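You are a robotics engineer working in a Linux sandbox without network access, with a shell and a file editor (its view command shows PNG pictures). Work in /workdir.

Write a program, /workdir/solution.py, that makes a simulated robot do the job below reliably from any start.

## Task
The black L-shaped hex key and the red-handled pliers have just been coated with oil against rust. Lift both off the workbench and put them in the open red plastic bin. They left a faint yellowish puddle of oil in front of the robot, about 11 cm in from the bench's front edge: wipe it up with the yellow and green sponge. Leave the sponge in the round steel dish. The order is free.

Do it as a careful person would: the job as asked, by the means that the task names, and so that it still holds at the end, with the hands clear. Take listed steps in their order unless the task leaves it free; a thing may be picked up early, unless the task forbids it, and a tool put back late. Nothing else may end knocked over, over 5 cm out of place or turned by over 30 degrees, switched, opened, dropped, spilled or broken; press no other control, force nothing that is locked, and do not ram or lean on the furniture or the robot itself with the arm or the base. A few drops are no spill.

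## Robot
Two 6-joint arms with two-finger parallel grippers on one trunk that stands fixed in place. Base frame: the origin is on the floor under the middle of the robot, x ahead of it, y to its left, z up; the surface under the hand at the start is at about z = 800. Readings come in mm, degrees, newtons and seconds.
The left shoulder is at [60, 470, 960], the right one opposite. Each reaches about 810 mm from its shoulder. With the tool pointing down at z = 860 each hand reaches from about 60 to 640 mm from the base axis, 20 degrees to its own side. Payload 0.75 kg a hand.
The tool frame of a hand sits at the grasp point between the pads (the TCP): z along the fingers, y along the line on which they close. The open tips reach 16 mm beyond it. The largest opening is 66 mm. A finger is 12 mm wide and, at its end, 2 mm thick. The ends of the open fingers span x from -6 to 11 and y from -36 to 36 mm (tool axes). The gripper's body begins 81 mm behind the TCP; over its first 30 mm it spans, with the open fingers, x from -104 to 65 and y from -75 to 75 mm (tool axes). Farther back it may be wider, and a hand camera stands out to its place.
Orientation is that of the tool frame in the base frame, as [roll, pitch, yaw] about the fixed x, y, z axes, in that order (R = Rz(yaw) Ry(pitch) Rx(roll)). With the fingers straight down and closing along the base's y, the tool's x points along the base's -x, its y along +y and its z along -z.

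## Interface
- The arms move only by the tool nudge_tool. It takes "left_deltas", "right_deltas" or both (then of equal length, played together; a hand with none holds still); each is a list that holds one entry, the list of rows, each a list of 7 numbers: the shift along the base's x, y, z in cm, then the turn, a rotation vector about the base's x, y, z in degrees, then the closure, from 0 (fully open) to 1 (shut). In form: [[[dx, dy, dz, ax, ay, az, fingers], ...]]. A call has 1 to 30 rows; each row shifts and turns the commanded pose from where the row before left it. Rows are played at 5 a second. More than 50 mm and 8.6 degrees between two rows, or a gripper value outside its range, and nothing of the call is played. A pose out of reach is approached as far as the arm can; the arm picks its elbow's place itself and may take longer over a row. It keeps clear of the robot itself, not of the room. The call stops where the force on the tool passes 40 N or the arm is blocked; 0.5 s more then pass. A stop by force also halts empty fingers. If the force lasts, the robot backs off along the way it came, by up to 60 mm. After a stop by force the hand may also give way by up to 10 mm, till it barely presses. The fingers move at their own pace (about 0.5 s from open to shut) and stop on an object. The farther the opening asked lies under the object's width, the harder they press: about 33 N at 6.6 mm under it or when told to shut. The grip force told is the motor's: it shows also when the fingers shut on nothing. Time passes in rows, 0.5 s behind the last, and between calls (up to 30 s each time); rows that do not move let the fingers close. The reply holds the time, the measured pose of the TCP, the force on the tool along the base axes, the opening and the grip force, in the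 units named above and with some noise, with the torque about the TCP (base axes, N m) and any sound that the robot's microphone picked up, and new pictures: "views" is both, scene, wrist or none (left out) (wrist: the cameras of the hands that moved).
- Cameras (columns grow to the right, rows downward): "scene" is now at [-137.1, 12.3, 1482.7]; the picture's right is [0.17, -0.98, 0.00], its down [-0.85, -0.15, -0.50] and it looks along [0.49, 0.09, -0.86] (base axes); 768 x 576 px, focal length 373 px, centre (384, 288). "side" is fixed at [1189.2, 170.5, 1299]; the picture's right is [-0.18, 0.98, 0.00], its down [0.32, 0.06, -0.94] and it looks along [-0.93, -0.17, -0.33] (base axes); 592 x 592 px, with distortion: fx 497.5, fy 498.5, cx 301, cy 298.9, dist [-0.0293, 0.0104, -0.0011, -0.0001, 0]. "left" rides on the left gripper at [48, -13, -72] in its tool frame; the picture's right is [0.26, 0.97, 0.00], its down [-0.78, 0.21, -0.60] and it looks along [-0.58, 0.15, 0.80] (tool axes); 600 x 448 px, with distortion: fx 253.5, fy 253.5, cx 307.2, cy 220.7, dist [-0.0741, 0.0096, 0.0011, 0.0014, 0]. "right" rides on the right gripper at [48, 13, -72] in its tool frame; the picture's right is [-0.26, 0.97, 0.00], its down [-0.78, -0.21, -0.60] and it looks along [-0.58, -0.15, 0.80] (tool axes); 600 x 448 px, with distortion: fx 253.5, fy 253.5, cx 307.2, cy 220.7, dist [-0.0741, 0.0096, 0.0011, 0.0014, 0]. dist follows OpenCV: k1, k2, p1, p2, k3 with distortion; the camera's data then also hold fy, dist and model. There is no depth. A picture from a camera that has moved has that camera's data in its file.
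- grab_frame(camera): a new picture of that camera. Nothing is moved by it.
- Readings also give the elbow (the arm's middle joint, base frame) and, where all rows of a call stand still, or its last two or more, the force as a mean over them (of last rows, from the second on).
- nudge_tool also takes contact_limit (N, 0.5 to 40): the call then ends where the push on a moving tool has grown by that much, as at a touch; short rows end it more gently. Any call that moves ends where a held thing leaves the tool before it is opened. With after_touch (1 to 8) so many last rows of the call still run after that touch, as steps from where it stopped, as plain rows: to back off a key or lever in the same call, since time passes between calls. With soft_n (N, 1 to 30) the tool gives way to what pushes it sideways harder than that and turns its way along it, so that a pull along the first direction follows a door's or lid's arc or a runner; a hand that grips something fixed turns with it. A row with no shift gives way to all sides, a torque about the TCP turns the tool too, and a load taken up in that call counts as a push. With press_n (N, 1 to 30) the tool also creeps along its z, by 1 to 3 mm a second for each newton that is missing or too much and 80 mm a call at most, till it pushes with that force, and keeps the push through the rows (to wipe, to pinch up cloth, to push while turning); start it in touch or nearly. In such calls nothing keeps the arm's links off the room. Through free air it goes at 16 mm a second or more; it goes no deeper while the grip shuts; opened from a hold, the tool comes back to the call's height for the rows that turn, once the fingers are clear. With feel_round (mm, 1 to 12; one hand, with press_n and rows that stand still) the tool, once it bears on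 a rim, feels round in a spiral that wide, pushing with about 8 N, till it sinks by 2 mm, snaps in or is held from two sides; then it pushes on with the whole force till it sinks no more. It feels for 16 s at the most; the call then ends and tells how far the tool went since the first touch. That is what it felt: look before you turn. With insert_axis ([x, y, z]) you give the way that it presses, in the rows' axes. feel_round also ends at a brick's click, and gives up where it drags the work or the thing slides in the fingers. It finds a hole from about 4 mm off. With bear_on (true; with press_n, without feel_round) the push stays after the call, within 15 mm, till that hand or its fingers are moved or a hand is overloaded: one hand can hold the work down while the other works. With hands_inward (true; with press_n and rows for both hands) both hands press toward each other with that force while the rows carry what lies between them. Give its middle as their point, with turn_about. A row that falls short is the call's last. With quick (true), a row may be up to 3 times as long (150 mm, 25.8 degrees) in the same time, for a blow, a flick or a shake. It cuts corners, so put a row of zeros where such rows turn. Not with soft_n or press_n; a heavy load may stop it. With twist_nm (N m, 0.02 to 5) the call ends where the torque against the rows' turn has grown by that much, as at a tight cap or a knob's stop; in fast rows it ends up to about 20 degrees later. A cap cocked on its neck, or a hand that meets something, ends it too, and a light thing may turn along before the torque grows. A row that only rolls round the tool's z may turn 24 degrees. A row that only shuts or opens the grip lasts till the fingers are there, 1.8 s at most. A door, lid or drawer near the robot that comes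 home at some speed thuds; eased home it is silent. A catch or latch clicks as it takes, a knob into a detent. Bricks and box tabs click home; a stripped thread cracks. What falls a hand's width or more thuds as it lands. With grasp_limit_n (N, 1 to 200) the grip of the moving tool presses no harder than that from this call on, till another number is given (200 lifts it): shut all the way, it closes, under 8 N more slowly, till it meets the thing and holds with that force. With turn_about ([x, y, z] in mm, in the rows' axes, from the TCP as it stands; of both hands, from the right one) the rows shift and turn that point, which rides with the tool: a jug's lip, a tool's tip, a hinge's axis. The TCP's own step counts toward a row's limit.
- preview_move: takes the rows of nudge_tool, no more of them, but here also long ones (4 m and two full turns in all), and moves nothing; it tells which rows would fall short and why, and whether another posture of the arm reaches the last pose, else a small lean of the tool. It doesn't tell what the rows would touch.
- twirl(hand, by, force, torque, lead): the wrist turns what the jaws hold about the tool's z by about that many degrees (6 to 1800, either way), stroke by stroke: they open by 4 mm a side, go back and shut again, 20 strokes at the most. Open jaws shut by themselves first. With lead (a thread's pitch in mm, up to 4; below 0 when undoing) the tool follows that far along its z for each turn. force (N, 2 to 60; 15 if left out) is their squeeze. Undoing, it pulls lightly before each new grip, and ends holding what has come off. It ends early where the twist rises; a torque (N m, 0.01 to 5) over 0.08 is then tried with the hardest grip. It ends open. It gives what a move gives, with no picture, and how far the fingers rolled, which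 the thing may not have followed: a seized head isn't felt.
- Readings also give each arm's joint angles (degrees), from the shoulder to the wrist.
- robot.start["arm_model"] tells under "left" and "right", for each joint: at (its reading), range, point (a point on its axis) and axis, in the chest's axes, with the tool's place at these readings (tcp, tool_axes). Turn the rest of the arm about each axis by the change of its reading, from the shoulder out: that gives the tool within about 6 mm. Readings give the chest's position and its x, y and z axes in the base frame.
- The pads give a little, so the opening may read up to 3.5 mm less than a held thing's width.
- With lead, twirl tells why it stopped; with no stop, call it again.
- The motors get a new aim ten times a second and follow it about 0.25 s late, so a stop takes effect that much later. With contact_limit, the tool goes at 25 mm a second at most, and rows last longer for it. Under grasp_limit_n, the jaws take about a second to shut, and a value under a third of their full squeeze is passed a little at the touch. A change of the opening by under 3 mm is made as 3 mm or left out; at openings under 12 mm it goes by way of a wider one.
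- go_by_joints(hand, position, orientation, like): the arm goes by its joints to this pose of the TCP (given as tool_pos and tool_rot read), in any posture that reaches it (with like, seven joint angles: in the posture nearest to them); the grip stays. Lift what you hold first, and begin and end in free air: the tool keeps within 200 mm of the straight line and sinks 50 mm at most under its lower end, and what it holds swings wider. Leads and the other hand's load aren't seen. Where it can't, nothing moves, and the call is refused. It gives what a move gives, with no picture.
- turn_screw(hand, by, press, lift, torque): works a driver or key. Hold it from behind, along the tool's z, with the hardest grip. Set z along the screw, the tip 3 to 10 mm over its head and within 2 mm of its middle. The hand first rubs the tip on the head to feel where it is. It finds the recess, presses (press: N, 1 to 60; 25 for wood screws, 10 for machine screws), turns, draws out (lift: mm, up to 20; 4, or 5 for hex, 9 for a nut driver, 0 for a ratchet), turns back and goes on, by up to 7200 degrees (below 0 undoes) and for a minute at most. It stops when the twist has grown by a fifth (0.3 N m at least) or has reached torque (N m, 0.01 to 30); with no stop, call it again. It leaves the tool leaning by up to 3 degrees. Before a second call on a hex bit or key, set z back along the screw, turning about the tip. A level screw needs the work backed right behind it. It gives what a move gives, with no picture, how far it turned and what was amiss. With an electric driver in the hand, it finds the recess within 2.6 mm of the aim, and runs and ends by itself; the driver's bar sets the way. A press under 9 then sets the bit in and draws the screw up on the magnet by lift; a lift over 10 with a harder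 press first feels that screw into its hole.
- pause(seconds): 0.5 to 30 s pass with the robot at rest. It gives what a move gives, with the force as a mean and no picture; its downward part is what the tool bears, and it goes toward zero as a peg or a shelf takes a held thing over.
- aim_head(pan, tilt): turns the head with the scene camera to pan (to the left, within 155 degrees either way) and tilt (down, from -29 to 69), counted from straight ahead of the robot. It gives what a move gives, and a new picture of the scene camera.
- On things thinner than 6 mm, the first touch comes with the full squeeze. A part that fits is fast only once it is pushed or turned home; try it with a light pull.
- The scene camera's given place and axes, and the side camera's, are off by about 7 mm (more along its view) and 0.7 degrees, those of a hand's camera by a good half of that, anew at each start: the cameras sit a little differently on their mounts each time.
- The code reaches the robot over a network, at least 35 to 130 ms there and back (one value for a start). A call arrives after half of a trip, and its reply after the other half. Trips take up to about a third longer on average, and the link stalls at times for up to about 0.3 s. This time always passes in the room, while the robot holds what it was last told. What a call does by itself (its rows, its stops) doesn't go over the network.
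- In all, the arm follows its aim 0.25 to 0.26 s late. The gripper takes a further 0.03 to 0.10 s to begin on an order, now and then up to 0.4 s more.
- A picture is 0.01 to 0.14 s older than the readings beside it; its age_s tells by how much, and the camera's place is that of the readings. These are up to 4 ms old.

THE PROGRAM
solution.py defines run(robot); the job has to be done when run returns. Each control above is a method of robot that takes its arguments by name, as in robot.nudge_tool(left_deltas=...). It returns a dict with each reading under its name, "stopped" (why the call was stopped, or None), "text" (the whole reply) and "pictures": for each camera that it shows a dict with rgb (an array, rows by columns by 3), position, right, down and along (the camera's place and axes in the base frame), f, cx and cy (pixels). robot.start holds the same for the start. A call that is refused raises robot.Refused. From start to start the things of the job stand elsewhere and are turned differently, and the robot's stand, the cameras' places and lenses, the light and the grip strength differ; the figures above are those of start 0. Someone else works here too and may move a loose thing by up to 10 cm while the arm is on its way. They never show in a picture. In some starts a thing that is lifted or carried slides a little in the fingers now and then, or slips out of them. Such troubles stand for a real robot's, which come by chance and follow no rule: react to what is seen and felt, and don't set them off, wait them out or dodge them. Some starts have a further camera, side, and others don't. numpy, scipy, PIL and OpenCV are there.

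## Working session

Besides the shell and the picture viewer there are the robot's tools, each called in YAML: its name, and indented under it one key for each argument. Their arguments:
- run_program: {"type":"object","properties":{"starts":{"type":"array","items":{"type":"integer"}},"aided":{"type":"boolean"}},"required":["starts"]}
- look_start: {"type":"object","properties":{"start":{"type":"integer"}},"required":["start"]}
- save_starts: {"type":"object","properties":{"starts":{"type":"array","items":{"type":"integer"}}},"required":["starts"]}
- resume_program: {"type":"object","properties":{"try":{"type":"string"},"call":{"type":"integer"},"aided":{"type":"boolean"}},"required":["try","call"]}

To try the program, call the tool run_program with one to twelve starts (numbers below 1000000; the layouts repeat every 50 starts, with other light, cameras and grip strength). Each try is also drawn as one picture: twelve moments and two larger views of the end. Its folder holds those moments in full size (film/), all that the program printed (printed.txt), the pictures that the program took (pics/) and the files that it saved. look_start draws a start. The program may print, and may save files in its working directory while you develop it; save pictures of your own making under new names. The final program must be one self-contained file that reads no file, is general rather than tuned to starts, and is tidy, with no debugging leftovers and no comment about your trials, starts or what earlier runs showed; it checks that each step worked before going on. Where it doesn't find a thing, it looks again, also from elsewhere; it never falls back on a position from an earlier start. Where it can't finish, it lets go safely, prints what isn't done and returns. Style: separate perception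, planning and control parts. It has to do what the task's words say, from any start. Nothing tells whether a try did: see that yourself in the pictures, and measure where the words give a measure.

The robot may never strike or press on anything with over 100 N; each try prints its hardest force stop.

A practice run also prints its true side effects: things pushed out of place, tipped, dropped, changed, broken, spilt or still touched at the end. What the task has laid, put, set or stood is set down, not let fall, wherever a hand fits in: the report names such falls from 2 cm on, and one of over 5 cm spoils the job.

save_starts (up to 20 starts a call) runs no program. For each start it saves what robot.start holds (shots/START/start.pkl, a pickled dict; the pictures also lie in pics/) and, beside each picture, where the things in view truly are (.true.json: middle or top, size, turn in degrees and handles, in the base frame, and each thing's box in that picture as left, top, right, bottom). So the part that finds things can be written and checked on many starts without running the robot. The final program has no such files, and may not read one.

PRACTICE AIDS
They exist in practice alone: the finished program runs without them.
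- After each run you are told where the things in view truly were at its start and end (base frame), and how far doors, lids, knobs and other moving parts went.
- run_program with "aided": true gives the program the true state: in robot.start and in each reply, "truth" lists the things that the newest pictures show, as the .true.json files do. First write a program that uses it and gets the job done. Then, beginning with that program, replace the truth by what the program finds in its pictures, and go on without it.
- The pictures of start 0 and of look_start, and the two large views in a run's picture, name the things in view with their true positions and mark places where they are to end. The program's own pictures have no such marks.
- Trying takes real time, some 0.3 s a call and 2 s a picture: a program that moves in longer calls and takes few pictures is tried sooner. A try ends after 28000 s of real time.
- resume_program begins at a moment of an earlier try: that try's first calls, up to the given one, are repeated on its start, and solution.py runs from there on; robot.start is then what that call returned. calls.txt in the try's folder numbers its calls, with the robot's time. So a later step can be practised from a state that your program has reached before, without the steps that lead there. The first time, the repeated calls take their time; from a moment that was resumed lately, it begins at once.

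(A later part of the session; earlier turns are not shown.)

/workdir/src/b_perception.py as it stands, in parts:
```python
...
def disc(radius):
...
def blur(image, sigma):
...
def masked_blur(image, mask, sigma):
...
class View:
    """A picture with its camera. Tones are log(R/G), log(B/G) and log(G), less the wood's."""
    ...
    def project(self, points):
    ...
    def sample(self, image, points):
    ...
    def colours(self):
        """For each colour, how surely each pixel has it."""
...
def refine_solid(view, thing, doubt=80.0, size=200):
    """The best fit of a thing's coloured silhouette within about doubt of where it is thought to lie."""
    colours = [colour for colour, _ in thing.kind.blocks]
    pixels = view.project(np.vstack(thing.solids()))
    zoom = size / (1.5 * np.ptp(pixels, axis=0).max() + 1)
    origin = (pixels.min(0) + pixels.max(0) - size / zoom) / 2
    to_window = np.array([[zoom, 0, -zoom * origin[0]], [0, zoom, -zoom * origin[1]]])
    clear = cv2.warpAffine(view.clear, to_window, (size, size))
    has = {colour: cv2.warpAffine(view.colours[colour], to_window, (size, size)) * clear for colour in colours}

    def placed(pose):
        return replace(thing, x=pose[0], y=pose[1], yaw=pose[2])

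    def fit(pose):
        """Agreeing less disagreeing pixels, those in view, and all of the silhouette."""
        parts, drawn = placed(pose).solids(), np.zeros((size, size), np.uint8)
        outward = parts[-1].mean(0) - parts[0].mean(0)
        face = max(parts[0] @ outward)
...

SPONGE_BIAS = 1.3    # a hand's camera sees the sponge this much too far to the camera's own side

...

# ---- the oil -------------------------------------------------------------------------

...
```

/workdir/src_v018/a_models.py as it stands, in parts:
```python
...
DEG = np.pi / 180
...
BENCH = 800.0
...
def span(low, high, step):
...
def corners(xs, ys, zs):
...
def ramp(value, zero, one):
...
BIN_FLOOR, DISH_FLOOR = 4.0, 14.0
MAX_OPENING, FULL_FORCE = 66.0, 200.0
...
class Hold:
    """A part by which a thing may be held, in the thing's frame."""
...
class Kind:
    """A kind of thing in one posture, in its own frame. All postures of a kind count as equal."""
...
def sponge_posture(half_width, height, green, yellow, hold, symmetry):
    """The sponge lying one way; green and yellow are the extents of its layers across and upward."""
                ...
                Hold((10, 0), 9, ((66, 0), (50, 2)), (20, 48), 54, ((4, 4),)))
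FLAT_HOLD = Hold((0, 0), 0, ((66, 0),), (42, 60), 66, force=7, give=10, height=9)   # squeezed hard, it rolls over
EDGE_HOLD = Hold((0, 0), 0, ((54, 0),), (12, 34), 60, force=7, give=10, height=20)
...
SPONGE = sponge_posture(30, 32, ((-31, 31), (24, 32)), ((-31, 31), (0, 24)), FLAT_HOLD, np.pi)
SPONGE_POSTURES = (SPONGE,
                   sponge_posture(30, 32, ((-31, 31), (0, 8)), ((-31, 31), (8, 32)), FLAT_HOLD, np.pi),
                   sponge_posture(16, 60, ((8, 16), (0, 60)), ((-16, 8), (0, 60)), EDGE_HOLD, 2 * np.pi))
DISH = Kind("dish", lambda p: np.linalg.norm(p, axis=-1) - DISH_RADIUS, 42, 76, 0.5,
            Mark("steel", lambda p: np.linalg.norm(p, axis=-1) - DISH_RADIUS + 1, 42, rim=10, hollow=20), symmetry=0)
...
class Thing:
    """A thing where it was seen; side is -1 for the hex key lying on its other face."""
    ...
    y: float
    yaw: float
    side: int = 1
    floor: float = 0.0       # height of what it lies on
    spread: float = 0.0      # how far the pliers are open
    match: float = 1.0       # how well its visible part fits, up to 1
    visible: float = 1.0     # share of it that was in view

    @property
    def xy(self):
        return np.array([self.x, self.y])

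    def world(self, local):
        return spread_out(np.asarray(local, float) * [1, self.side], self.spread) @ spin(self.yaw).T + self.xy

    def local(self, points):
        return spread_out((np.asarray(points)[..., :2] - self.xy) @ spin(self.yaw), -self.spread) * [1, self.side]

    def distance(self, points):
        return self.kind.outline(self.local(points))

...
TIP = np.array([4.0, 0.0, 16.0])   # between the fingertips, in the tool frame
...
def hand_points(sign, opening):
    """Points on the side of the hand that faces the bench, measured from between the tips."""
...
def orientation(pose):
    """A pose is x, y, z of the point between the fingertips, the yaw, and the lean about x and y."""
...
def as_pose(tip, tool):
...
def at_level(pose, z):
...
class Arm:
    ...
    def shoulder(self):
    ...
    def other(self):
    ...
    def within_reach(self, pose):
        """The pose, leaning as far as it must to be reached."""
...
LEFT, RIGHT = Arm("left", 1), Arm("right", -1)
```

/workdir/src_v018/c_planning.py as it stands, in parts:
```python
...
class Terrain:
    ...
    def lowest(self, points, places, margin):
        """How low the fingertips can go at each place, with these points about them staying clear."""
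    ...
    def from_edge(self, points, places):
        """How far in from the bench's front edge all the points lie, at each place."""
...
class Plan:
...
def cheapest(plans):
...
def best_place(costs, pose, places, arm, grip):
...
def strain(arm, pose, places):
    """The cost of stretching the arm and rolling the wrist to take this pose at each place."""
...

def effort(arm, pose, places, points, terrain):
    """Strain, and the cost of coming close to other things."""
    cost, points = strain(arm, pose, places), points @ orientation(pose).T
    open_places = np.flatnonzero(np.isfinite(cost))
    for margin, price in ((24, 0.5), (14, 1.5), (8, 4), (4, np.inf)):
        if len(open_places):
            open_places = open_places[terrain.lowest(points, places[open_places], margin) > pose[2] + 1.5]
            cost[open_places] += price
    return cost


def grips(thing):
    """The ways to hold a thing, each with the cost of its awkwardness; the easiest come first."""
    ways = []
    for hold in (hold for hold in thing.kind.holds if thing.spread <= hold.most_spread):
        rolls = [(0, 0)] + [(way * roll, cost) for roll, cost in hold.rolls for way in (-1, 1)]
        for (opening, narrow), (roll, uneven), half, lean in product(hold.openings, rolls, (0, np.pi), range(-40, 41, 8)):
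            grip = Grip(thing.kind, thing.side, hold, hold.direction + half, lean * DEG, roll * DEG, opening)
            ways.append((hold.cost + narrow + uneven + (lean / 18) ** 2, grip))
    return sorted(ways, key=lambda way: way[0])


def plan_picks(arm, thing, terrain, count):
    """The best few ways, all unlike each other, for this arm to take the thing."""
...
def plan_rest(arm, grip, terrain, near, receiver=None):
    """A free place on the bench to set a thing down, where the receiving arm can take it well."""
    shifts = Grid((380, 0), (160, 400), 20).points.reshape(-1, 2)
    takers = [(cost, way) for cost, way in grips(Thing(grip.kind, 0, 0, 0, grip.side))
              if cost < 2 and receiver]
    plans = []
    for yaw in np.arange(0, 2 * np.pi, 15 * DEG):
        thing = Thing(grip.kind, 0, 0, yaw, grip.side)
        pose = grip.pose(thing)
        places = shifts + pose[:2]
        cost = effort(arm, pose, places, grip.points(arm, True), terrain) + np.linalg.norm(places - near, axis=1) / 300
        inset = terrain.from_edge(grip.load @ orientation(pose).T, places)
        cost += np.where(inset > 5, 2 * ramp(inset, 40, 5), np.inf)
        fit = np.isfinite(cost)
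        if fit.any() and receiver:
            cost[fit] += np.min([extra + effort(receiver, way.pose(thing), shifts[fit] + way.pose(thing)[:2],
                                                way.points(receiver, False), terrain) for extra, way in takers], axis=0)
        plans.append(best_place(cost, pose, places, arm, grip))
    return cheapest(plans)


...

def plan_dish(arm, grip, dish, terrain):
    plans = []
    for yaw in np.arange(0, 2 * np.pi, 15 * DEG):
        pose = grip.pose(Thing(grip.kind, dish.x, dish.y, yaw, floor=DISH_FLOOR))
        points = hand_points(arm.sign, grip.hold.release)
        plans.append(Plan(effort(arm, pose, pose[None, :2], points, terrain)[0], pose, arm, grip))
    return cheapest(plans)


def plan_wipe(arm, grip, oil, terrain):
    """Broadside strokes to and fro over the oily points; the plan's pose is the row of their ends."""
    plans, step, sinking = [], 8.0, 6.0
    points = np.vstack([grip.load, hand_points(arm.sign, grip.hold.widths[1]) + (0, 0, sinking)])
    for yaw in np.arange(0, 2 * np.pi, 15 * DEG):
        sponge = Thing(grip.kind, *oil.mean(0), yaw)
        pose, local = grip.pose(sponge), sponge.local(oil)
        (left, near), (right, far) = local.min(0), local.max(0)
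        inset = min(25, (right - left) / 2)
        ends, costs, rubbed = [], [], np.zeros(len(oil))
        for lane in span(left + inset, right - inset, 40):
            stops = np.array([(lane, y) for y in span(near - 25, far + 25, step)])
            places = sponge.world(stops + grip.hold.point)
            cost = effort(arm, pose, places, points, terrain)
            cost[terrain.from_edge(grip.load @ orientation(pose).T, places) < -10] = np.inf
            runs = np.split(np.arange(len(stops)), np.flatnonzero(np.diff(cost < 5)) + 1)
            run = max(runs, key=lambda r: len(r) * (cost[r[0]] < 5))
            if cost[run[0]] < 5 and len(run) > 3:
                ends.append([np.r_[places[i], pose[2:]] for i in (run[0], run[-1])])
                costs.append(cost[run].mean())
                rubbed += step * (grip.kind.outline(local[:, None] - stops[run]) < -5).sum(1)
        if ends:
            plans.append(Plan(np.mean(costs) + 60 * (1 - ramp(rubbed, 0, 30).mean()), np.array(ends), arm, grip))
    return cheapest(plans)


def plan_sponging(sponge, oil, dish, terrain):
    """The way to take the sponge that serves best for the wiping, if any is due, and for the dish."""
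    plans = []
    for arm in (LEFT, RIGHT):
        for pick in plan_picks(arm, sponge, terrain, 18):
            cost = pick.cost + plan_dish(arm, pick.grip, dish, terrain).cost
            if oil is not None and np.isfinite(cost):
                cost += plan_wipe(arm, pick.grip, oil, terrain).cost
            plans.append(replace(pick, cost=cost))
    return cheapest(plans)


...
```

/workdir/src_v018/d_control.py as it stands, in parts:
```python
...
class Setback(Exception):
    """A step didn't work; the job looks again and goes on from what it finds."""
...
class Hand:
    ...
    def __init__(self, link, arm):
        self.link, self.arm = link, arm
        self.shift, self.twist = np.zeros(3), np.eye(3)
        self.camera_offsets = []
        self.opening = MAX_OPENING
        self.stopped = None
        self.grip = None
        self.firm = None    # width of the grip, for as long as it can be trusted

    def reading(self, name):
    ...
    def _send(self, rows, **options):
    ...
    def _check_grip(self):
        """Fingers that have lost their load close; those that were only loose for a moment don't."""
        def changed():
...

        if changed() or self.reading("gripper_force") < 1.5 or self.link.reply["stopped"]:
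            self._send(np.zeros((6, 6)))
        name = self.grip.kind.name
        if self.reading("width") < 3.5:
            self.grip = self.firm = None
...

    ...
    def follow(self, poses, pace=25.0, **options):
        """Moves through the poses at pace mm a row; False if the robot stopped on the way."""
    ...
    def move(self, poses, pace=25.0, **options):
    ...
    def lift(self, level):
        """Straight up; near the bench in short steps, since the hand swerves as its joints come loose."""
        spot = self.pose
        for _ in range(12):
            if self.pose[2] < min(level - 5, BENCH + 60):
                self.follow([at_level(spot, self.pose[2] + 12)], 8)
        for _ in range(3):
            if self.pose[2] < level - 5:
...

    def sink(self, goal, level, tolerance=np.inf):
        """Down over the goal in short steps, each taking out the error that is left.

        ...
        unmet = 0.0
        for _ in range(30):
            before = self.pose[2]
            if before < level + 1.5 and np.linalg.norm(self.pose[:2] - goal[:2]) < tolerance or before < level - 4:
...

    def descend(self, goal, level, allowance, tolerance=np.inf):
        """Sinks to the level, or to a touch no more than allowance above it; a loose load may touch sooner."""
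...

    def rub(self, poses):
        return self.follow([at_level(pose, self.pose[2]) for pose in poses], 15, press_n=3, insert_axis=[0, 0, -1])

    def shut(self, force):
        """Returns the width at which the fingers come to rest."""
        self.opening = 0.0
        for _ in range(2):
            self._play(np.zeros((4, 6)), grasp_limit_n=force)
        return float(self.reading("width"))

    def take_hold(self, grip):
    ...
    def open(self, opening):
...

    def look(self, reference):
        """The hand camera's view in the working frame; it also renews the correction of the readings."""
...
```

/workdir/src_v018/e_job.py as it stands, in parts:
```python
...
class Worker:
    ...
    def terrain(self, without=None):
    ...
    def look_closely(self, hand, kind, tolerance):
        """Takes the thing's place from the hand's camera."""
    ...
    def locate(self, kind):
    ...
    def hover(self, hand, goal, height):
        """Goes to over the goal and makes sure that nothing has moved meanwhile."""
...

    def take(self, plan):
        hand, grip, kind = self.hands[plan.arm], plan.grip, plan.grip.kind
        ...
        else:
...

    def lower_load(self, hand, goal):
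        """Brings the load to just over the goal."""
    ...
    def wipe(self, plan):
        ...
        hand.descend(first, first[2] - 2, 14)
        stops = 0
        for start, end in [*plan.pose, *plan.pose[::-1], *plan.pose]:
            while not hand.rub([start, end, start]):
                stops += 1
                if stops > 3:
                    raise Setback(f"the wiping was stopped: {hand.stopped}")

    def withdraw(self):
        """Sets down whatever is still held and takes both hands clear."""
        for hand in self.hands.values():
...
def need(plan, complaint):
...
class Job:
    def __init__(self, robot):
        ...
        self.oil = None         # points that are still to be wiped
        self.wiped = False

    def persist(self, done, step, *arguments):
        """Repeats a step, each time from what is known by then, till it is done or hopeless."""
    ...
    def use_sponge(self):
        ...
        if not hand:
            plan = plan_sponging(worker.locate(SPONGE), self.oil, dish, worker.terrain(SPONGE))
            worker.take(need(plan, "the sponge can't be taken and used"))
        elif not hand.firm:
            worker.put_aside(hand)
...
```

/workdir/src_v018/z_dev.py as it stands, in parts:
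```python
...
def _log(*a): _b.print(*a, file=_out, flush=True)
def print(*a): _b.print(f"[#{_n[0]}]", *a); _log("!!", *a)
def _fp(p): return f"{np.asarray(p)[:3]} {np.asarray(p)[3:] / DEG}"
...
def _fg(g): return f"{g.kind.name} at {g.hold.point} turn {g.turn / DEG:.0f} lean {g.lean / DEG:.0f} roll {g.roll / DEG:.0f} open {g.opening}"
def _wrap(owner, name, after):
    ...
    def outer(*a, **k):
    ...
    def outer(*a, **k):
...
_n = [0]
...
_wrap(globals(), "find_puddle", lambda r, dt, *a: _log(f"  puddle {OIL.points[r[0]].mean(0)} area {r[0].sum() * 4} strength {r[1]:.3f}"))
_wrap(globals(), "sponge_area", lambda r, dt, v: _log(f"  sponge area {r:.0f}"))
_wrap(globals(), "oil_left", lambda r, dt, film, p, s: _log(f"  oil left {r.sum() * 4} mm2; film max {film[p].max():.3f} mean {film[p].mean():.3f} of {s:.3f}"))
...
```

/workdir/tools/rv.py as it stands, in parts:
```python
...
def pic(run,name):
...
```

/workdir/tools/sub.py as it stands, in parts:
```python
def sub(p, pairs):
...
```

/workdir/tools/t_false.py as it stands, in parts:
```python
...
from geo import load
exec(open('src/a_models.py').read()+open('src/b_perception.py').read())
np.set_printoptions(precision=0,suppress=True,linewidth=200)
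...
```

```bash
cd /workdir && python3 - <<'E'
import sys; sys.path.insert(0,'tools')
from sub import sub
sub('src/a_models.py',[
('FLAT_HOLD = Hold((0, 0), 0, ((66, 0),), (42, 60), 66, force=7, give=10, height=9)','FLAT_HOLD = Hold((0, 0), 0, ((66, 0),), (44, 60), 66, force=7, give=14, height=9)'),
(('SPONGE_POSTURES = (SPONGE,','DISH = Kind('),'''SPONGE_OVERTURNED = sponge_posture(30, 32, ((-31, 31), (0, 8)), ((-31, 31), (8, 32)), FLAT_HOLD, np.pi)
SPONGE_ON_EDGE = sponge_posture(16, 60, ((8, 16), (0, 60)), ((-16, 8), (0, 60)), EDGE_HOLD, 2 * np.pi)
SPONGE_POSTURES = (SPONGE, SPONGE_OVERTURNED, SPONGE_ON_EDGE)
''')])
sub('src/b_perception.py',[
('''    has = {colour: cv2.warpAffine(view.colours[colour], to_window, (size, size)) * clear for colour in colours}
''','''    has = {colour: masked_blur(cv2.warpAffine(view.colours[colour], to_window, (size, size)), clear, size / 120) * clear
           for colour in set(colours)}
'''),
(('SPONGE_BIAS = 1.3','# ---- the oil'),'''def sponge_mask(view):
    """The sponge's colours, less the thin patches that its reflections make."""
    coloured = blur(view.colours["green"] + view.colours["yellow"], 2) > 0.5
    return cv2.morphologyEx(coloured.astype(np.uint8), cv2.MORPH_OPEN, disc(25))


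def denting_finger(view, pose):
    """The side, along the tool's y, of a finger that has landed on the sponge and dents it; 0 for none."""
    outlines, _ = cv2.findContours(sponge_mask(view), cv2.RETR_EXTERNAL, cv2.CHAIN_APPROX_NONE)
    depths = {0: 7.0}
    for outline in sorted(outlines, key=cv2.contourArea)[-1:]:
        hull, points = cv2.convexHull(outline), outline[:, 0].astype(float)
        for side in (-1, 1):
            tip = view.project(pose[:3] + orientation(pose) @ (0, side * MAX_OPENING / 2, -8))
            near = points[np.linalg.norm(points - tip, axis=1) < 70]
            depths[side] = max((cv2.pointPolygonTest(hull, point, True) for point in near), default=0.0)
    return max(depths, key=depths.get)


def sponge_fills_hand(view, pose):
    """Whether the sponge reaches from one open fingertip to the other."""
    by_tips = corners((0,), (-29, -27, 27, 29), (0,)) @ orientation(pose).T + pose[:3]
    return view.sample(sponge_mask(view), by_tips).sum() >= 3


''')])
sub('src/c_planning.py',[
(('def effort(','def grips('),'''def crowding(pose, places, points, terrain):
    """The cost of coming close to other things in this pose at each place."""
    cost, close, points = np.zeros(len(places)), np.arange(len(places)), points @ orientation(pose).T
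    for margin, price in ((24, 0.5), (14, 1.5), (8, 4), (4, np.inf)):
        if len(close):
            close = close[terrain.lowest(points, places[close], margin) > pose[2] + 1.5]
            cost[close] += price
    return cost


def effort(arm, pose, places, points, terrain):
    cost = strain(arm, pose, places)
    reached = np.isfinite(cost)
    cost[reached] += crowding(pose, places[reached], points, terrain)
    return cost


def skew(arm, pose, places):
    """The cost of a sponge that doesn't point at the shoulder: along that line the arm drags and swerves."""
    x, y = (places - arm.shoulder[:2]).T
    return 3 * np.sin(pose[3] - np.arctan2(y, x)) ** 2


'''),
('''        inset = terrain.from_edge(grip.load @ orientation(pose).T, places)
''','''        cost += skew(arm, pose, places) * (grip.kind == SPONGE)
        inset = terrain.from_edge(grip.load @ orientation(pose).T, places)
'''),
(('def plan_dish(','def plan_sponging('),'''def plan_dish(arm, grip, dish, terrain):
    plans, points = [], hand_points(arm.sign, grip.hold.release)
    for yaw in np.arange(0, 2 * np.pi, 15 * DEG):
        pose = grip.pose(Thing(grip.kind, dish.x, dish.y, yaw, floor=DISH_FLOOR))
        place = pose[None, :2]
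        plans.append(best_place(effort(arm, pose, place, points, terrain) + skew(arm, pose, place), pose, place, arm, grip))
    return cheapest(plans)


def longest_run(allowed):
    """The indices of the longest unbroken stretch of allowed places."""
    runs = np.split(np.arange(len(allowed)), np.flatnonzero(np.diff(allowed)) + 1)
    return max((run[allowed[run]] for run in runs), key=len)


def plan_wipe(arm, grip, oil, terrain):
    """Broadside strokes to and fro over the oily points; the plan's pose is the row of their ends."""
    plans, step, sinking = [], 8.0, 6.0
    points = np.vstack([grip.load, hand_points(arm.sign, grip.hold.widths[1]) + (0, 0, sinking)])
    for yaw in np.arange(0, 2 * np.pi, 15 * DEG):
        sponge = Thing(grip.kind, *oil.mean(0), yaw)
        pose, local = grip.pose(sponge), sponge.local(oil)
        (left, near), (right, far) = local.min(0), local.max(0)
        inset = min(25, (right - left) / 2)
        lanes = []
        for lane in sorted(span(left + inset, right - inset, 40), key=abs):
            stops = np.array([(lane, y) for y in span(near - 20, far + 20, step)])
            places = sponge.world(stops + grip.hold.point)
            costs = strain(arm, pose, places) + skew(arm, pose, places)
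            costs[terrain.from_edge(grip.load @ orientation(pose).T, places) < -10] = np.inf
            lanes.append((stops, places, costs, crowding(pose, places, points, terrain)))
        for most_crowded in (0, 0.5, 2):
            ends, cost, rubbed = [], 0.0, np.zeros(len(oil))
            for stops, places, costs, crowded in lanes:
                run = longest_run(np.isfinite(costs) & (crowded <= most_crowded))
                if len(run) > 3:
                    ends.append([np.r_[places[i], pose[2:]] for i in (run[0], run[-1])])
                    cost += costs[run].mean()
                    rubbed += step * (grip.kind.outline(local[:, None] - stops[run]) < -5).sum(1)
            if ends:
                cost = cost / len(ends) + 2 * most_crowded + 60 * (1 - ramp(rubbed, 0, 30).mean())
                plans.append(Plan(cost, np.array(ends), arm, grip))
    return cheapest(plans)


def plan_toppling(sponge, terrain):
    """Where to push the top of a sponge that stands on edge: to where there is room, and best green side up."""
    plans = []
    for arm, way in product((LEFT, RIGHT), (-1, 1)):
        for pick in plan_picks(arm, sponge, terrain, 6):
            places = sponge.world(pick.grip.hold.point + np.outer((30, 55), (0, way)))
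            cost = pick.cost + (way > 0) + effort(arm, pick.pose, places, pick.grip.points(arm, True), terrain).max()
            plans.append(Plan(cost, np.r_[places[-1], pick.pose[2:]], arm, pick.grip))
    return cheapest(plans)


''')])
sub('src/d_control.py',[
('''        self.camera_offsets = []
''','''        self.camera_offsets = []
        self.aside = 1.3 * arm.sign    # along the tool's y, from where the camera sees the sponge to where it is
'''),
('''            self._send(np.zeros((6, 6)))
''','''            self.opening = 0.0
            self._send(np.zeros((6, 6)))
'''),
('''        for _ in range(12):
            if self.pose[2] < min(level - 5, BENCH + 60):
                self.follow([at_level(spot, self.pose[2] + 12)], 8)
''','''        for _ in range(15):
            if self.pose[2] < min(level - 5, BENCH + 60):
                self.follow([at_level(spot, self.pose[2] + np.clip((level - self.pose[2]) / 2, 7, 12))], 8)
'''),
(('''        for _ in range(30):
            before''','    def descend('),'''        for _ in range(40):
            before = self.pose[2]
            if before < level + 1.5 and np.linalg.norm(self.pose[:2] - goal[:2]) < tolerance or before < level - 4:
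                return
            step = np.clip(before - level + 1, 0.5, 15 if before > level + 35 else 8)
            self.move([self.arm.within_reach(at_level(goal, before - step))], step / 2 + 0.5)
            gained, push = before - self.pose[2], self.reading("ft_force")[2] - self.FRICTION
            unmet = (gained < 0.7 * step) * unmet + step - gained
            if push > 4.5:
                self.move([at_level(self.pose, self.pose[2] + np.clip((push - 3) / self.STIFFNESS, 0, unmet))], 8)
                return

'''),
(('    def rub(','    def shut('),'''    def rub(self, goal):
        """Presses the load on the bench and slides it to the goal; the fingers may not work their way into it."""
        for _ in range(2):
            if np.linalg.norm(self.pose[:2] - goal[:2]) > 5:
                self.opening = self.firm - 6
                if not self.follow([at_level(goal, self.pose[2])], 15, press_n=2, insert_axis=[0, 0, -1]):
                    return False
        return True

''')])
sub('src/e_job.py',[
(('    def take(self','    def lower_load('),'''    def close_in(self, plan):
        """Brings the open fingers to just over the thing, looking at it on the way; returns where it lies."""
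        hand, grip, kind = self.hands[plan.arm], plan.grip, plan.grip.kind
        hand.opening = MAX_OPENING
        self.hover(hand, grip.pose(self.things[kind]), 100)
        thing = self.look_closely(hand, kind, 14)
        hand.opening = grip.opening
        for height in (45, 16):
            hand.descend(grip.pose(thing), thing.top + height, 8)
            thing = self.look_closely(hand, kind, 10)
        return thing

    def take(self, plan):
        hand, grip, thing = self.hands[plan.arm], plan.grip, self.close_in(plan)
        goal = grip.pose(thing)
        if thing.kind == SPONGE and thing.kind is not SPONGE_ON_EDGE:
            self.straddle(hand, goal, thing.top)
        else:
            hand.descend(goal, thing.top + 5, 6, 1.5)
            hand.descend(goal, goal[2] - 3, 8)
        if abs(grip.roll) > 6 * DEG:    # the lower finger rises as it closes
            hand.open(grip.hold.widths[1] + 2)
            hand.sink(goal, goal[2] - 8)
        if not hand.take_hold(grip):
            self.let_go(hand, grip)
            raise Setback(f"the fingers missed the {thing.kind.name}")
        del self.things[thing.kind]
        hand.lift(goal[2] + 20)

    def straddle(self, hand, goal, top):
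        """The sponge all but fills the open fingers, so they go in a little way and centre it first."""
        goal = goal + np.r_[orientation(goal)[:, 1] * hand.aside, 0, 0, 0]
        hand.descend(goal, top + 5, 6, 1.2)
        hand.descend(goal, top - 7, 8)
        hand.open(MAX_OPENING - 8)
        hand.open(MAX_OPENING)
        centred = hand.pose
        for level in (centred[2], goal[2]):
            hand.sink(centred, level)
            if side := denting_finger(self.look(hand), hand.pose):
                hand.aside = np.clip(hand.aside + 1.2 * side, -4, 4)
                self.leave_sponge(hand)
                raise Setback("a finger landed on the sponge")

    def topple(self, plan):
        """Lays the sponge flat from standing on its edge."""
        hand, sponge = self.hands[plan.arm], self.close_in(plan)
        hand.open(MAX_OPENING)
        hand.descend(plan.grip.pose(sponge), sponge.top - 12, 6)
        del self.things[SPONGE]
        for _ in range(2):
            hand.move([at_level(plan.pose, sponge.top - 12)], 8)
        hand.lift(BENCH + 130)

    def leave_sponge(self, hand):
        """Lifts the open hand off the sponge. If that is wedged in it, it is pressed flat and let go anew."""
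        spot = hand.pose
        floor = BENCH + DISH_FLOOR * (DISH in self.things and self.things[DISH].distance(spot) < 0)
        for _ in range(4):
            hand.lift(floor + 58)
            if not sponge_fills_hand(self.look(hand), hand.pose):
                return
            hand.sink(spot, floor + 2)
            hand.shut(FLAT_HOLD.force)
            hand.open_rising(MAX_OPENING)

    def let_go(self, hand, grip):
        if grip.kind == SPONGE:
            hand.open_rising(grip.hold.release)
            self.leave_sponge(hand)
        else:
            hand.open(grip.hold.release)

'''),
(('''        stops = 0
''','    def withdraw('),'''        stops = 0
        for start, end in [*plan.pose] * 3:
            for goal in (start, end, start):
                while not hand.rub(goal):
                    stops += 1
                    if stops > 3:
                        raise Setback(f"the wiping was stopped: {hand.stopped}")

'''),
('''        self.wiped = False
''','''        self.wiped = False
        self.topplings = 0
'''),
('''            plan = plan_sponging(worker.locate(SPONGE), self.oil, dish, worker.terrain(SPONGE))
            worker.take(need(plan, "the sponge can't be taken and used"))
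''','''            sponge, terrain = worker.locate(SPONGE), worker.terrain(SPONGE)
            on_edge = sponge.kind is SPONGE_ON_EDGE and not sponge.floor
            if on_edge and self.topplings < 3 and (plan := plan_toppling(sponge, terrain)):
                self.topplings += 1
                worker.topple(plan)
            else:
                worker.take(need(plan_sponging(sponge, self.oil, dish, terrain), "the sponge can't be taken and used"))
''')])
sub('src/a_models.py',[('''    def world(self, local):''','''    @property
    def top(self):
        return BENCH + self.floor + self.kind.height

    def world(self, local):''')])
sub('src/d_control.py',[('''    def look(self, reference):''','''    def open_rising(self, opening):
        """Opens once the hand has begun to rise, so that its first swerve is over."""
        self.grip = None
        self.lift(self.pose[2] + 10)
        self.open(opening)

    def look(self, reference):''')])
sub('src/z_dev.py',[('_wrap(globals(), "sponge_area", lambda r, dt, v: _log(f"  sponge area {r:.0f}"))','_wrap(globals(), "sponge_fills_hand", lambda r, dt, v, p: _log(f"  fills hand {r} #{_n[0]}"))\n_wrap(globals(), "denting_finger", lambda r, dt, v, p: _log(f"  dent {r} #{_n[0]}"))\n_before(Hand, "open_rising", lambda h, o: _log(f"  RELEASE sponge from z {h.pose[2]:.1f}"))\n_before(Worker, "topple", lambda w, plan: _log(f"TOPPLE {plan.arm.name} {_fg(plan.grip)} cost {plan.cost:.1f} {_fp(plan.pose)}"))')])
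E
./build.sh z_dev && cat > tools/t_dent.py <<'E'
exec(open('/workdir/tools/dev.py').read())
import os
run=sys.argv[1]
ref=View(pic('018_start12',sorted(os.path.basename(f)[:-4] for f in glob.glob('runs/018_start12/pics/*scene.png'))[2]))
for f in sorted(glob.glob(f'runs/{run}/pics/*right.png')):
    v=View(pic(run,os.path.basename(f)[:-4]),ref.wood_tone)
    # nominal pose from the camera
    A=np.array([[-0.26,0.97,0],[-0.78,-0.21,-0.6],[-0.58,-0.15,0.8]]).T; A=Rotation.from_matrix(A).as_matrix()
    tool=v.axes@A.T; tip=v.position+tool@(TIP-[48,13,-72]); pose=as_pose(tip,tool)
    m=sponge_mask(v); c=max(cv2.findContours(m,cv2.RETR_EXTERNAL,cv2.CHAIN_APPROX_NONE)[0],key=cv2.contourArea); h=cv2.convexHull(c)
    print(f[-14:],denting_finger(v,pose),sponge_fills_hand(v,pose),round(max(cv2.pointPolygonTest(h,p.astype(float),True) for p in c[:,0]),1),v.project(tip+tool@[0,-33,0]),v.project(tip+tool@[0,33,0]))
E
python3 tools/t_dent.py 019_start12
```

```text
/255_right.png 0 False 3.0 [225.99 198.83] [389.36 159.54]
/256_right.png 0 False 2.3 [225.99 198.83] [389.36 159.54]
/258_right.png 0 True 1.9 [225.99 198.83] [389.36 159.54]
/260_right.png -1 True 16.3 [225.99 198.83] [389.36 159.54]
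/262_right.png -1 False 25.1 [225.99 198.83] [389.36 159.54]
/264_right.png 0 True 5.0 [225.99 198.83] [389.36 159.54]
/267_right.png 0 True 5.3 [225.99 198.83] [389.36 159.54]
/269_right.png 0 True 4.6 [225.99 198.83] [389.36 159.54]
/271_right.png -1 True 8.9 [225.99 198.83] [389.36 159.54]
/274_right.png 1 True 13.9 [225.99 198.83] [389.36 159.54]
```

```bash
cd /workdir && python3 - <<'E'
import sys; sys.path.insert(0,'tools')
from sub import sub
sub('src/b_perception.py',[
(('def sponge_mask(','def sponge_fills_hand('),'''def broad_patches(colour):
    """Where a colour shows, less the thin patches that reflections make."""
    return cv2.morphologyEx((blur(colour, 2) > 0.5).astype(np.uint8), cv2.MORPH_OPEN, disc(25))


def denting_finger(view, pose):
    """The side, along the tool's y, of a finger that has landed on the sponge and dents it; 0 for none."""
    face = max((broad_patches(view.colours[colour]) for colour in ("green", "yellow")), key=np.sum)
    outlines, _ = cv2.findContours(face, cv2.RETR_EXTERNAL, cv2.CHAIN_APPROX_NONE)
    depths = {0: 8.0}    # pixels
    for outline, side in product(sorted(outlines, key=cv2.contourArea)[-1:], (-1, 1)):
        hull, points = cv2.convexHull(outline), outline[:, 0].astype(float)
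        tip = view.project(pose[:3] + orientation(pose) @ (0, side * MAX_OPENING / 2, -8))
        near = points[np.linalg.norm(points - tip, axis=1) < 70]
        depths[side] = max((cv2.pointPolygonTest(hull, point, True) for point in near), default=0.0)
    return max(depths, key=depths.get)


'''),
('view.sample(sponge_mask(view), by_tips)','view.sample(broad_patches(view.colours["green"] + view.colours["yellow"]), by_tips)')])
sub('src/e_job.py',[('''        centred = hand.pose
        for level in (centred[2], goal[2]):
            hand.sink(centred, level)
''','''        for level in (hand.pose[2], goal[2]):
            hand.sink(hand.pose, level)
''')])
E
sed -i 's/m=sponge_mask(v)/m=broad_patches(v.colours["green"])/' tools/t_dent.py; python3 tools/t_dent.py 019_start12; ./build.sh z_dev; grep -n "TAKE right sponge" -B3 runs/018_start25/log.txt | head -8;  grep -n "puddle" -B12 runs/018_start25/log.txt | grep "#" | tail -3
```

```text
/255_right.png 0 False 1.3 [225.99 198.83] [389.36 159.54]
/256_right.png 0 False 1.2 [225.99 198.83] [389.36 159.54]
/258_right.png 0 True 1.5 [225.99 198.83] [389.36 159.54]
/260_right.png -1 True 16.3 [225.99 198.83] [389.36 159.54]
/262_right.png -1 False 25.0 [225.99 198.83] [389.36 159.54]
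/264_right.png 0 True 2.9 [225.99 198.83] [389.36 159.54]
/267_right.png 0 True 3.1 [225.99 198.83] [389.36 159.54]
/269_right.png 0 True 2.8 [225.99 198.83] [389.36 159.54]
/271_right.png -1 True 8.8 [225.99 198.83] [389.36 159.54]
/274_right.png 1 True 13.9 [225.99 198.83] [389.36 159.54]
454-  track dish(571.1,-286.4,-2.0,1 m0.69 v1.00) -> dish(571.0,-286.6,7.4,1 m0.70 v1.00)
455-  survey #204 moved=False 
456-  puddle [434.9 -54.4] area 6848 strength 0.093
457:TAKE right sponge at (0, 0) turn 180 lean -8 roll 0 open 66 cost 1.3 [ 405.5 -287.   809. ] [330.   -4.   -6.9]
--
587-    #268 t372 right 1 rows [0. 0. 0.] {'views': 'wrist'} -> w 65.8 g 0.0 F [7.9, 9.2, -7.2]  
588-  look right ok=False shift [10.   3.2 -1.4] twist [-3.6  0.7 -1.1] pose [399.2 -39.4 831. ] [75.1  7.7 -1.9] offs [array([-1.1, -0.1,  2.4])]
589-  sponge area 46796
447-    #202 t281 left 1 rows [0. 0. 0.] {'views': 'wrist'} -> w 61.2 g 0.1 F [-2.0, 1.2, -8.1]  
450-    #203 t285 left 10 rows [-231.8   77.2  104.5]  -> w 61.2 g 0.2 F [9.5, -4.3, 6.4]  
455-  survey #204 moved=False 
```

run_program:
  starts: [25,3,24]

```text
start 25: the program ran to its end; ended at 479 s after 375 calls; force stops 0; side effects: pliers was let fall 2 cm into its place; picture: runs/020_start25/film.png
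truly, at the start (base frame, mm): hex key middle [525.0, 41.0, 805.0], turned -173.0 degrees; parts bin middle [426.0, 263.0, 862.0], turned 54.0 degrees; pliers middle [501.0, -88.0, 808.0], turned 0.0 degrees; sponge middle [399.0, -292.0, 816.0]; steel parts dish middle [564.0, -292.0, 821.0], turned -171.0 degrees; new pump inlet nut middle [711.0, -107.0, 937.0], turned to -0.0 degrees (shut 0.0, open 360.0)
truly, at the end (base frame, mm): hex key middle [441.0, 246.0, 809.0], turned 175.0 degrees; parts bin middle [425.0, 263.0, 862.0], turned 54.0 degrees; pliers middle [427.0, 273.0, 817.0], turned 144.0 degrees; sponge middle [566.0, -289.0, 830.0]; steel parts dish middle [564.0, -292.0, 821.0], turned -171.0 degrees
truly, parts that move: new pump inlet nut turns from 0 (shut) to 360 (open) degrees: -0 at the start, -0 to -0 on the way, -0 at the end; new pump soap barb slides from 0 (shut) to 0 (open) mm: 0 at the start, 0 to 0 on the way, 0 at the end; right washer wheel turns from 0 (shut) to 360 (open) degrees: 0 at the start, 0 to 0 on the way, 0 at the end
[#132] Looking again: the right hand met something on its way down.
[#375] Done.

start 3: the program ran to its end; ended at 1150 s after 839 calls; force stops 0; side effects: hex key was let fall 3 cm into its place; picture: runs/020_start3/film.png
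truly, at the start (base frame, mm): hex key middle [547.0, -36.0, 805.0], turned 121.0 degrees; parts bin middle [372.0, 80.0, 862.0], turned 1.0 degrees; pliers middle [451.0, -138.0, 808.0], turned 0.0 degrees; sponge middle [400.0, -342.0, 816.0]; steel parts dish middle [540.0, -300.0, 821.0], turned -90.0 degrees; right washer wheel middle [686.0, 386.0, 953.0], turned to 0.0 degrees (shut 0.0, open 360.0); hose coupler middle [743.0, 646.0, 1169.0], turned -135.0 degrees; new pump inlet nut middle [661.0, -157.0, 937.0], turned to -0.0 degrees (shut 0.0, open 360.0); dipstick middle [818.0, 436.0, 1101.0], turned -124.0 degrees; oil filler neck middle [830.0, 439.0, 1090.0], slid to -0.0 (shut 0.0, open 0.0); fuel tank middle [820.0, 528.0, 1192.0], slid to -0.0 (shut 0.0, open 0.0); pump bolt middle [646.0, 688.0, 806.0], turned -138.0 degrees
truly, at the end (base frame, mm): hex key middle [365.0, 57.0, 809.0], turned 1.0 degrees; parts bin middle [373.0, 84.0, 862.0], turned 0.0 degrees; pliers middle [372.0, 65.0, 815.0], turned -104.0 degrees; sponge middle [542.0, -292.0, 830.0]; steel parts dish middle [540.0, -300.0, 821.0], turned -90.0 degrees; right washer wheel middle [686.0, 386.0, 953.0], turned to 0.0 degrees (shut 0.0, open 360.0)
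truly, parts that move: right washer wheel turns from 0 (shut) to 360 (open) degrees: 0 at the start, 0 to 0 on the way, 0 at the end; new pump inlet nut turns from 0 (shut) to 360 (open) degrees: -0 at the start, -0 to -0 on the way, -0 at the end; oil filler neck slides from 0 (shut) to 0 (open) mm: -0 at the start, -0 to -0 on the way, -0 at the end; fuel tank slides from 0 (shut) to 0 (open) mm: -0 at the start, -0 to -0 on the way, -0 at the end; new pump soap barb slides from 0 (shut) to 0 (open) mm: 0 at the start, 0 to 0 on the way, 0 at the end
[#173] Looking again: a finger landed on the sponge.
[#238] Looking again: the wiping was stopped: stopped in row 2 (right hand): the held thing left the tool; the commanded pose is now the measured one.
[#281] Looking again: the wiping was stopped: stopped in row 4 (right hand): the held thing left the tool; the commanded pose is now the measured one.
[#322] Looking again: the wiping was stopped: stopped in row 11 (right hand): the held thing left the tool; the commanded pose is now the measured one.
[#372] Looking again: the wiping was stopped: stopped in row 4 (right hand): the held thing left the tool; the commanded pose is now the measured one.
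[#416] Looking again: the wiping was stopped: stopped in row 4 (right hand): the held thing left the tool; the commanded pose is now the measured one.
[#460] Looking again: the wiping was stopped: stopped in row 4 (right hand): the held thing left the tool; the commanded pose is now the measured one.
[#503] Looking again: the wiping was stopped: stopped in row 4 (right hand): the held thing left the tool; the commanded pose is now the measured one.
[#544] Looking again: the wiping was stopped: stopped in row 5 (right hand): the held thing left the tool; the commanded pose is now the measured one.
[#593] Looking again: the wiping was stopped: stopped in row 4 (right hand): the held thing left the tool; the commanded pose is now the measured one.
[#635] Looking again: the wiping was stopped: stopped in row 4 (right hand): the held thing left the tool; the commanded pose is now the measured one.
[#677] Looking again: the wiping was stopped: stopped in row 8 (right hand): the held thing left the tool; the commanded pose is now the measured one.
[#720] Looking again: the wiping was stopped: stopped in row 4 (right hand): the held thing left the tool; the commanded pose is now the measured one.
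[#757] Looking again: the wiping was stopped: stopped in row 4 (right hand): the held thing left the tool; the commanded pose is now the measured one.
[#801] Looking again: the wiping was stopped: stopped in row 4 (right hand): the held thing left the tool; the commanded pose is now the measured one.
[#839] Not done: the oil wiped up.

start 24: the program ran to its end; ended at 513 s after 390 calls; force stops 0; side effects: pliers was let fall 3 cm into its place; picture: runs/020_start24/film.png
truly, at the start (base frame, mm): hex key middle [568.0, 55.0, 805.0], turned -43.0 degrees; parts bin middle [365.0, 147.0, 862.0], turned 31.0 degrees; pliers middle [467.0, -120.0, 808.0], turned -173.0 degrees; sponge middle [337.0, -327.0, 816.0]; steel parts dish middle [501.0, -312.0, 821.0], turned -158.0 degrees; new pump inlet nut middle [661.0, -157.0, 937.0], turned to -0.0 degrees (shut 0.0, open 360.0)
truly, at the end (base frame, mm): hex key middle [378.0, 140.0, 809.0], turned -27.0 degrees; parts bin middle [365.0, 147.0, 862.0], turned 31.0 degrees; pliers middle [362.0, 158.0, 821.0], turned 124.0 degrees; sponge middle [497.0, -299.0, 830.0]; steel parts dish middle [501.0, -312.0, 821.0], turned -158.0 degrees
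truly, parts that move: new pump inlet nut turns from 0 (shut) to 360 (open) degrees: -0 at the start, -0 to -0 on the way, -0 at the end; right washer wheel turns from 0 (shut) to 360 (open) degrees: 0 at the start, 0 to 0 on the way, 0 at the end; new pump soap barb slides from 0 (shut) to 0 (open) mm: 0 at the start, 0 to 0 on the way, 0 at the end
[#242] Looking again: a finger landed on the sponge.
[#390] Done.
```

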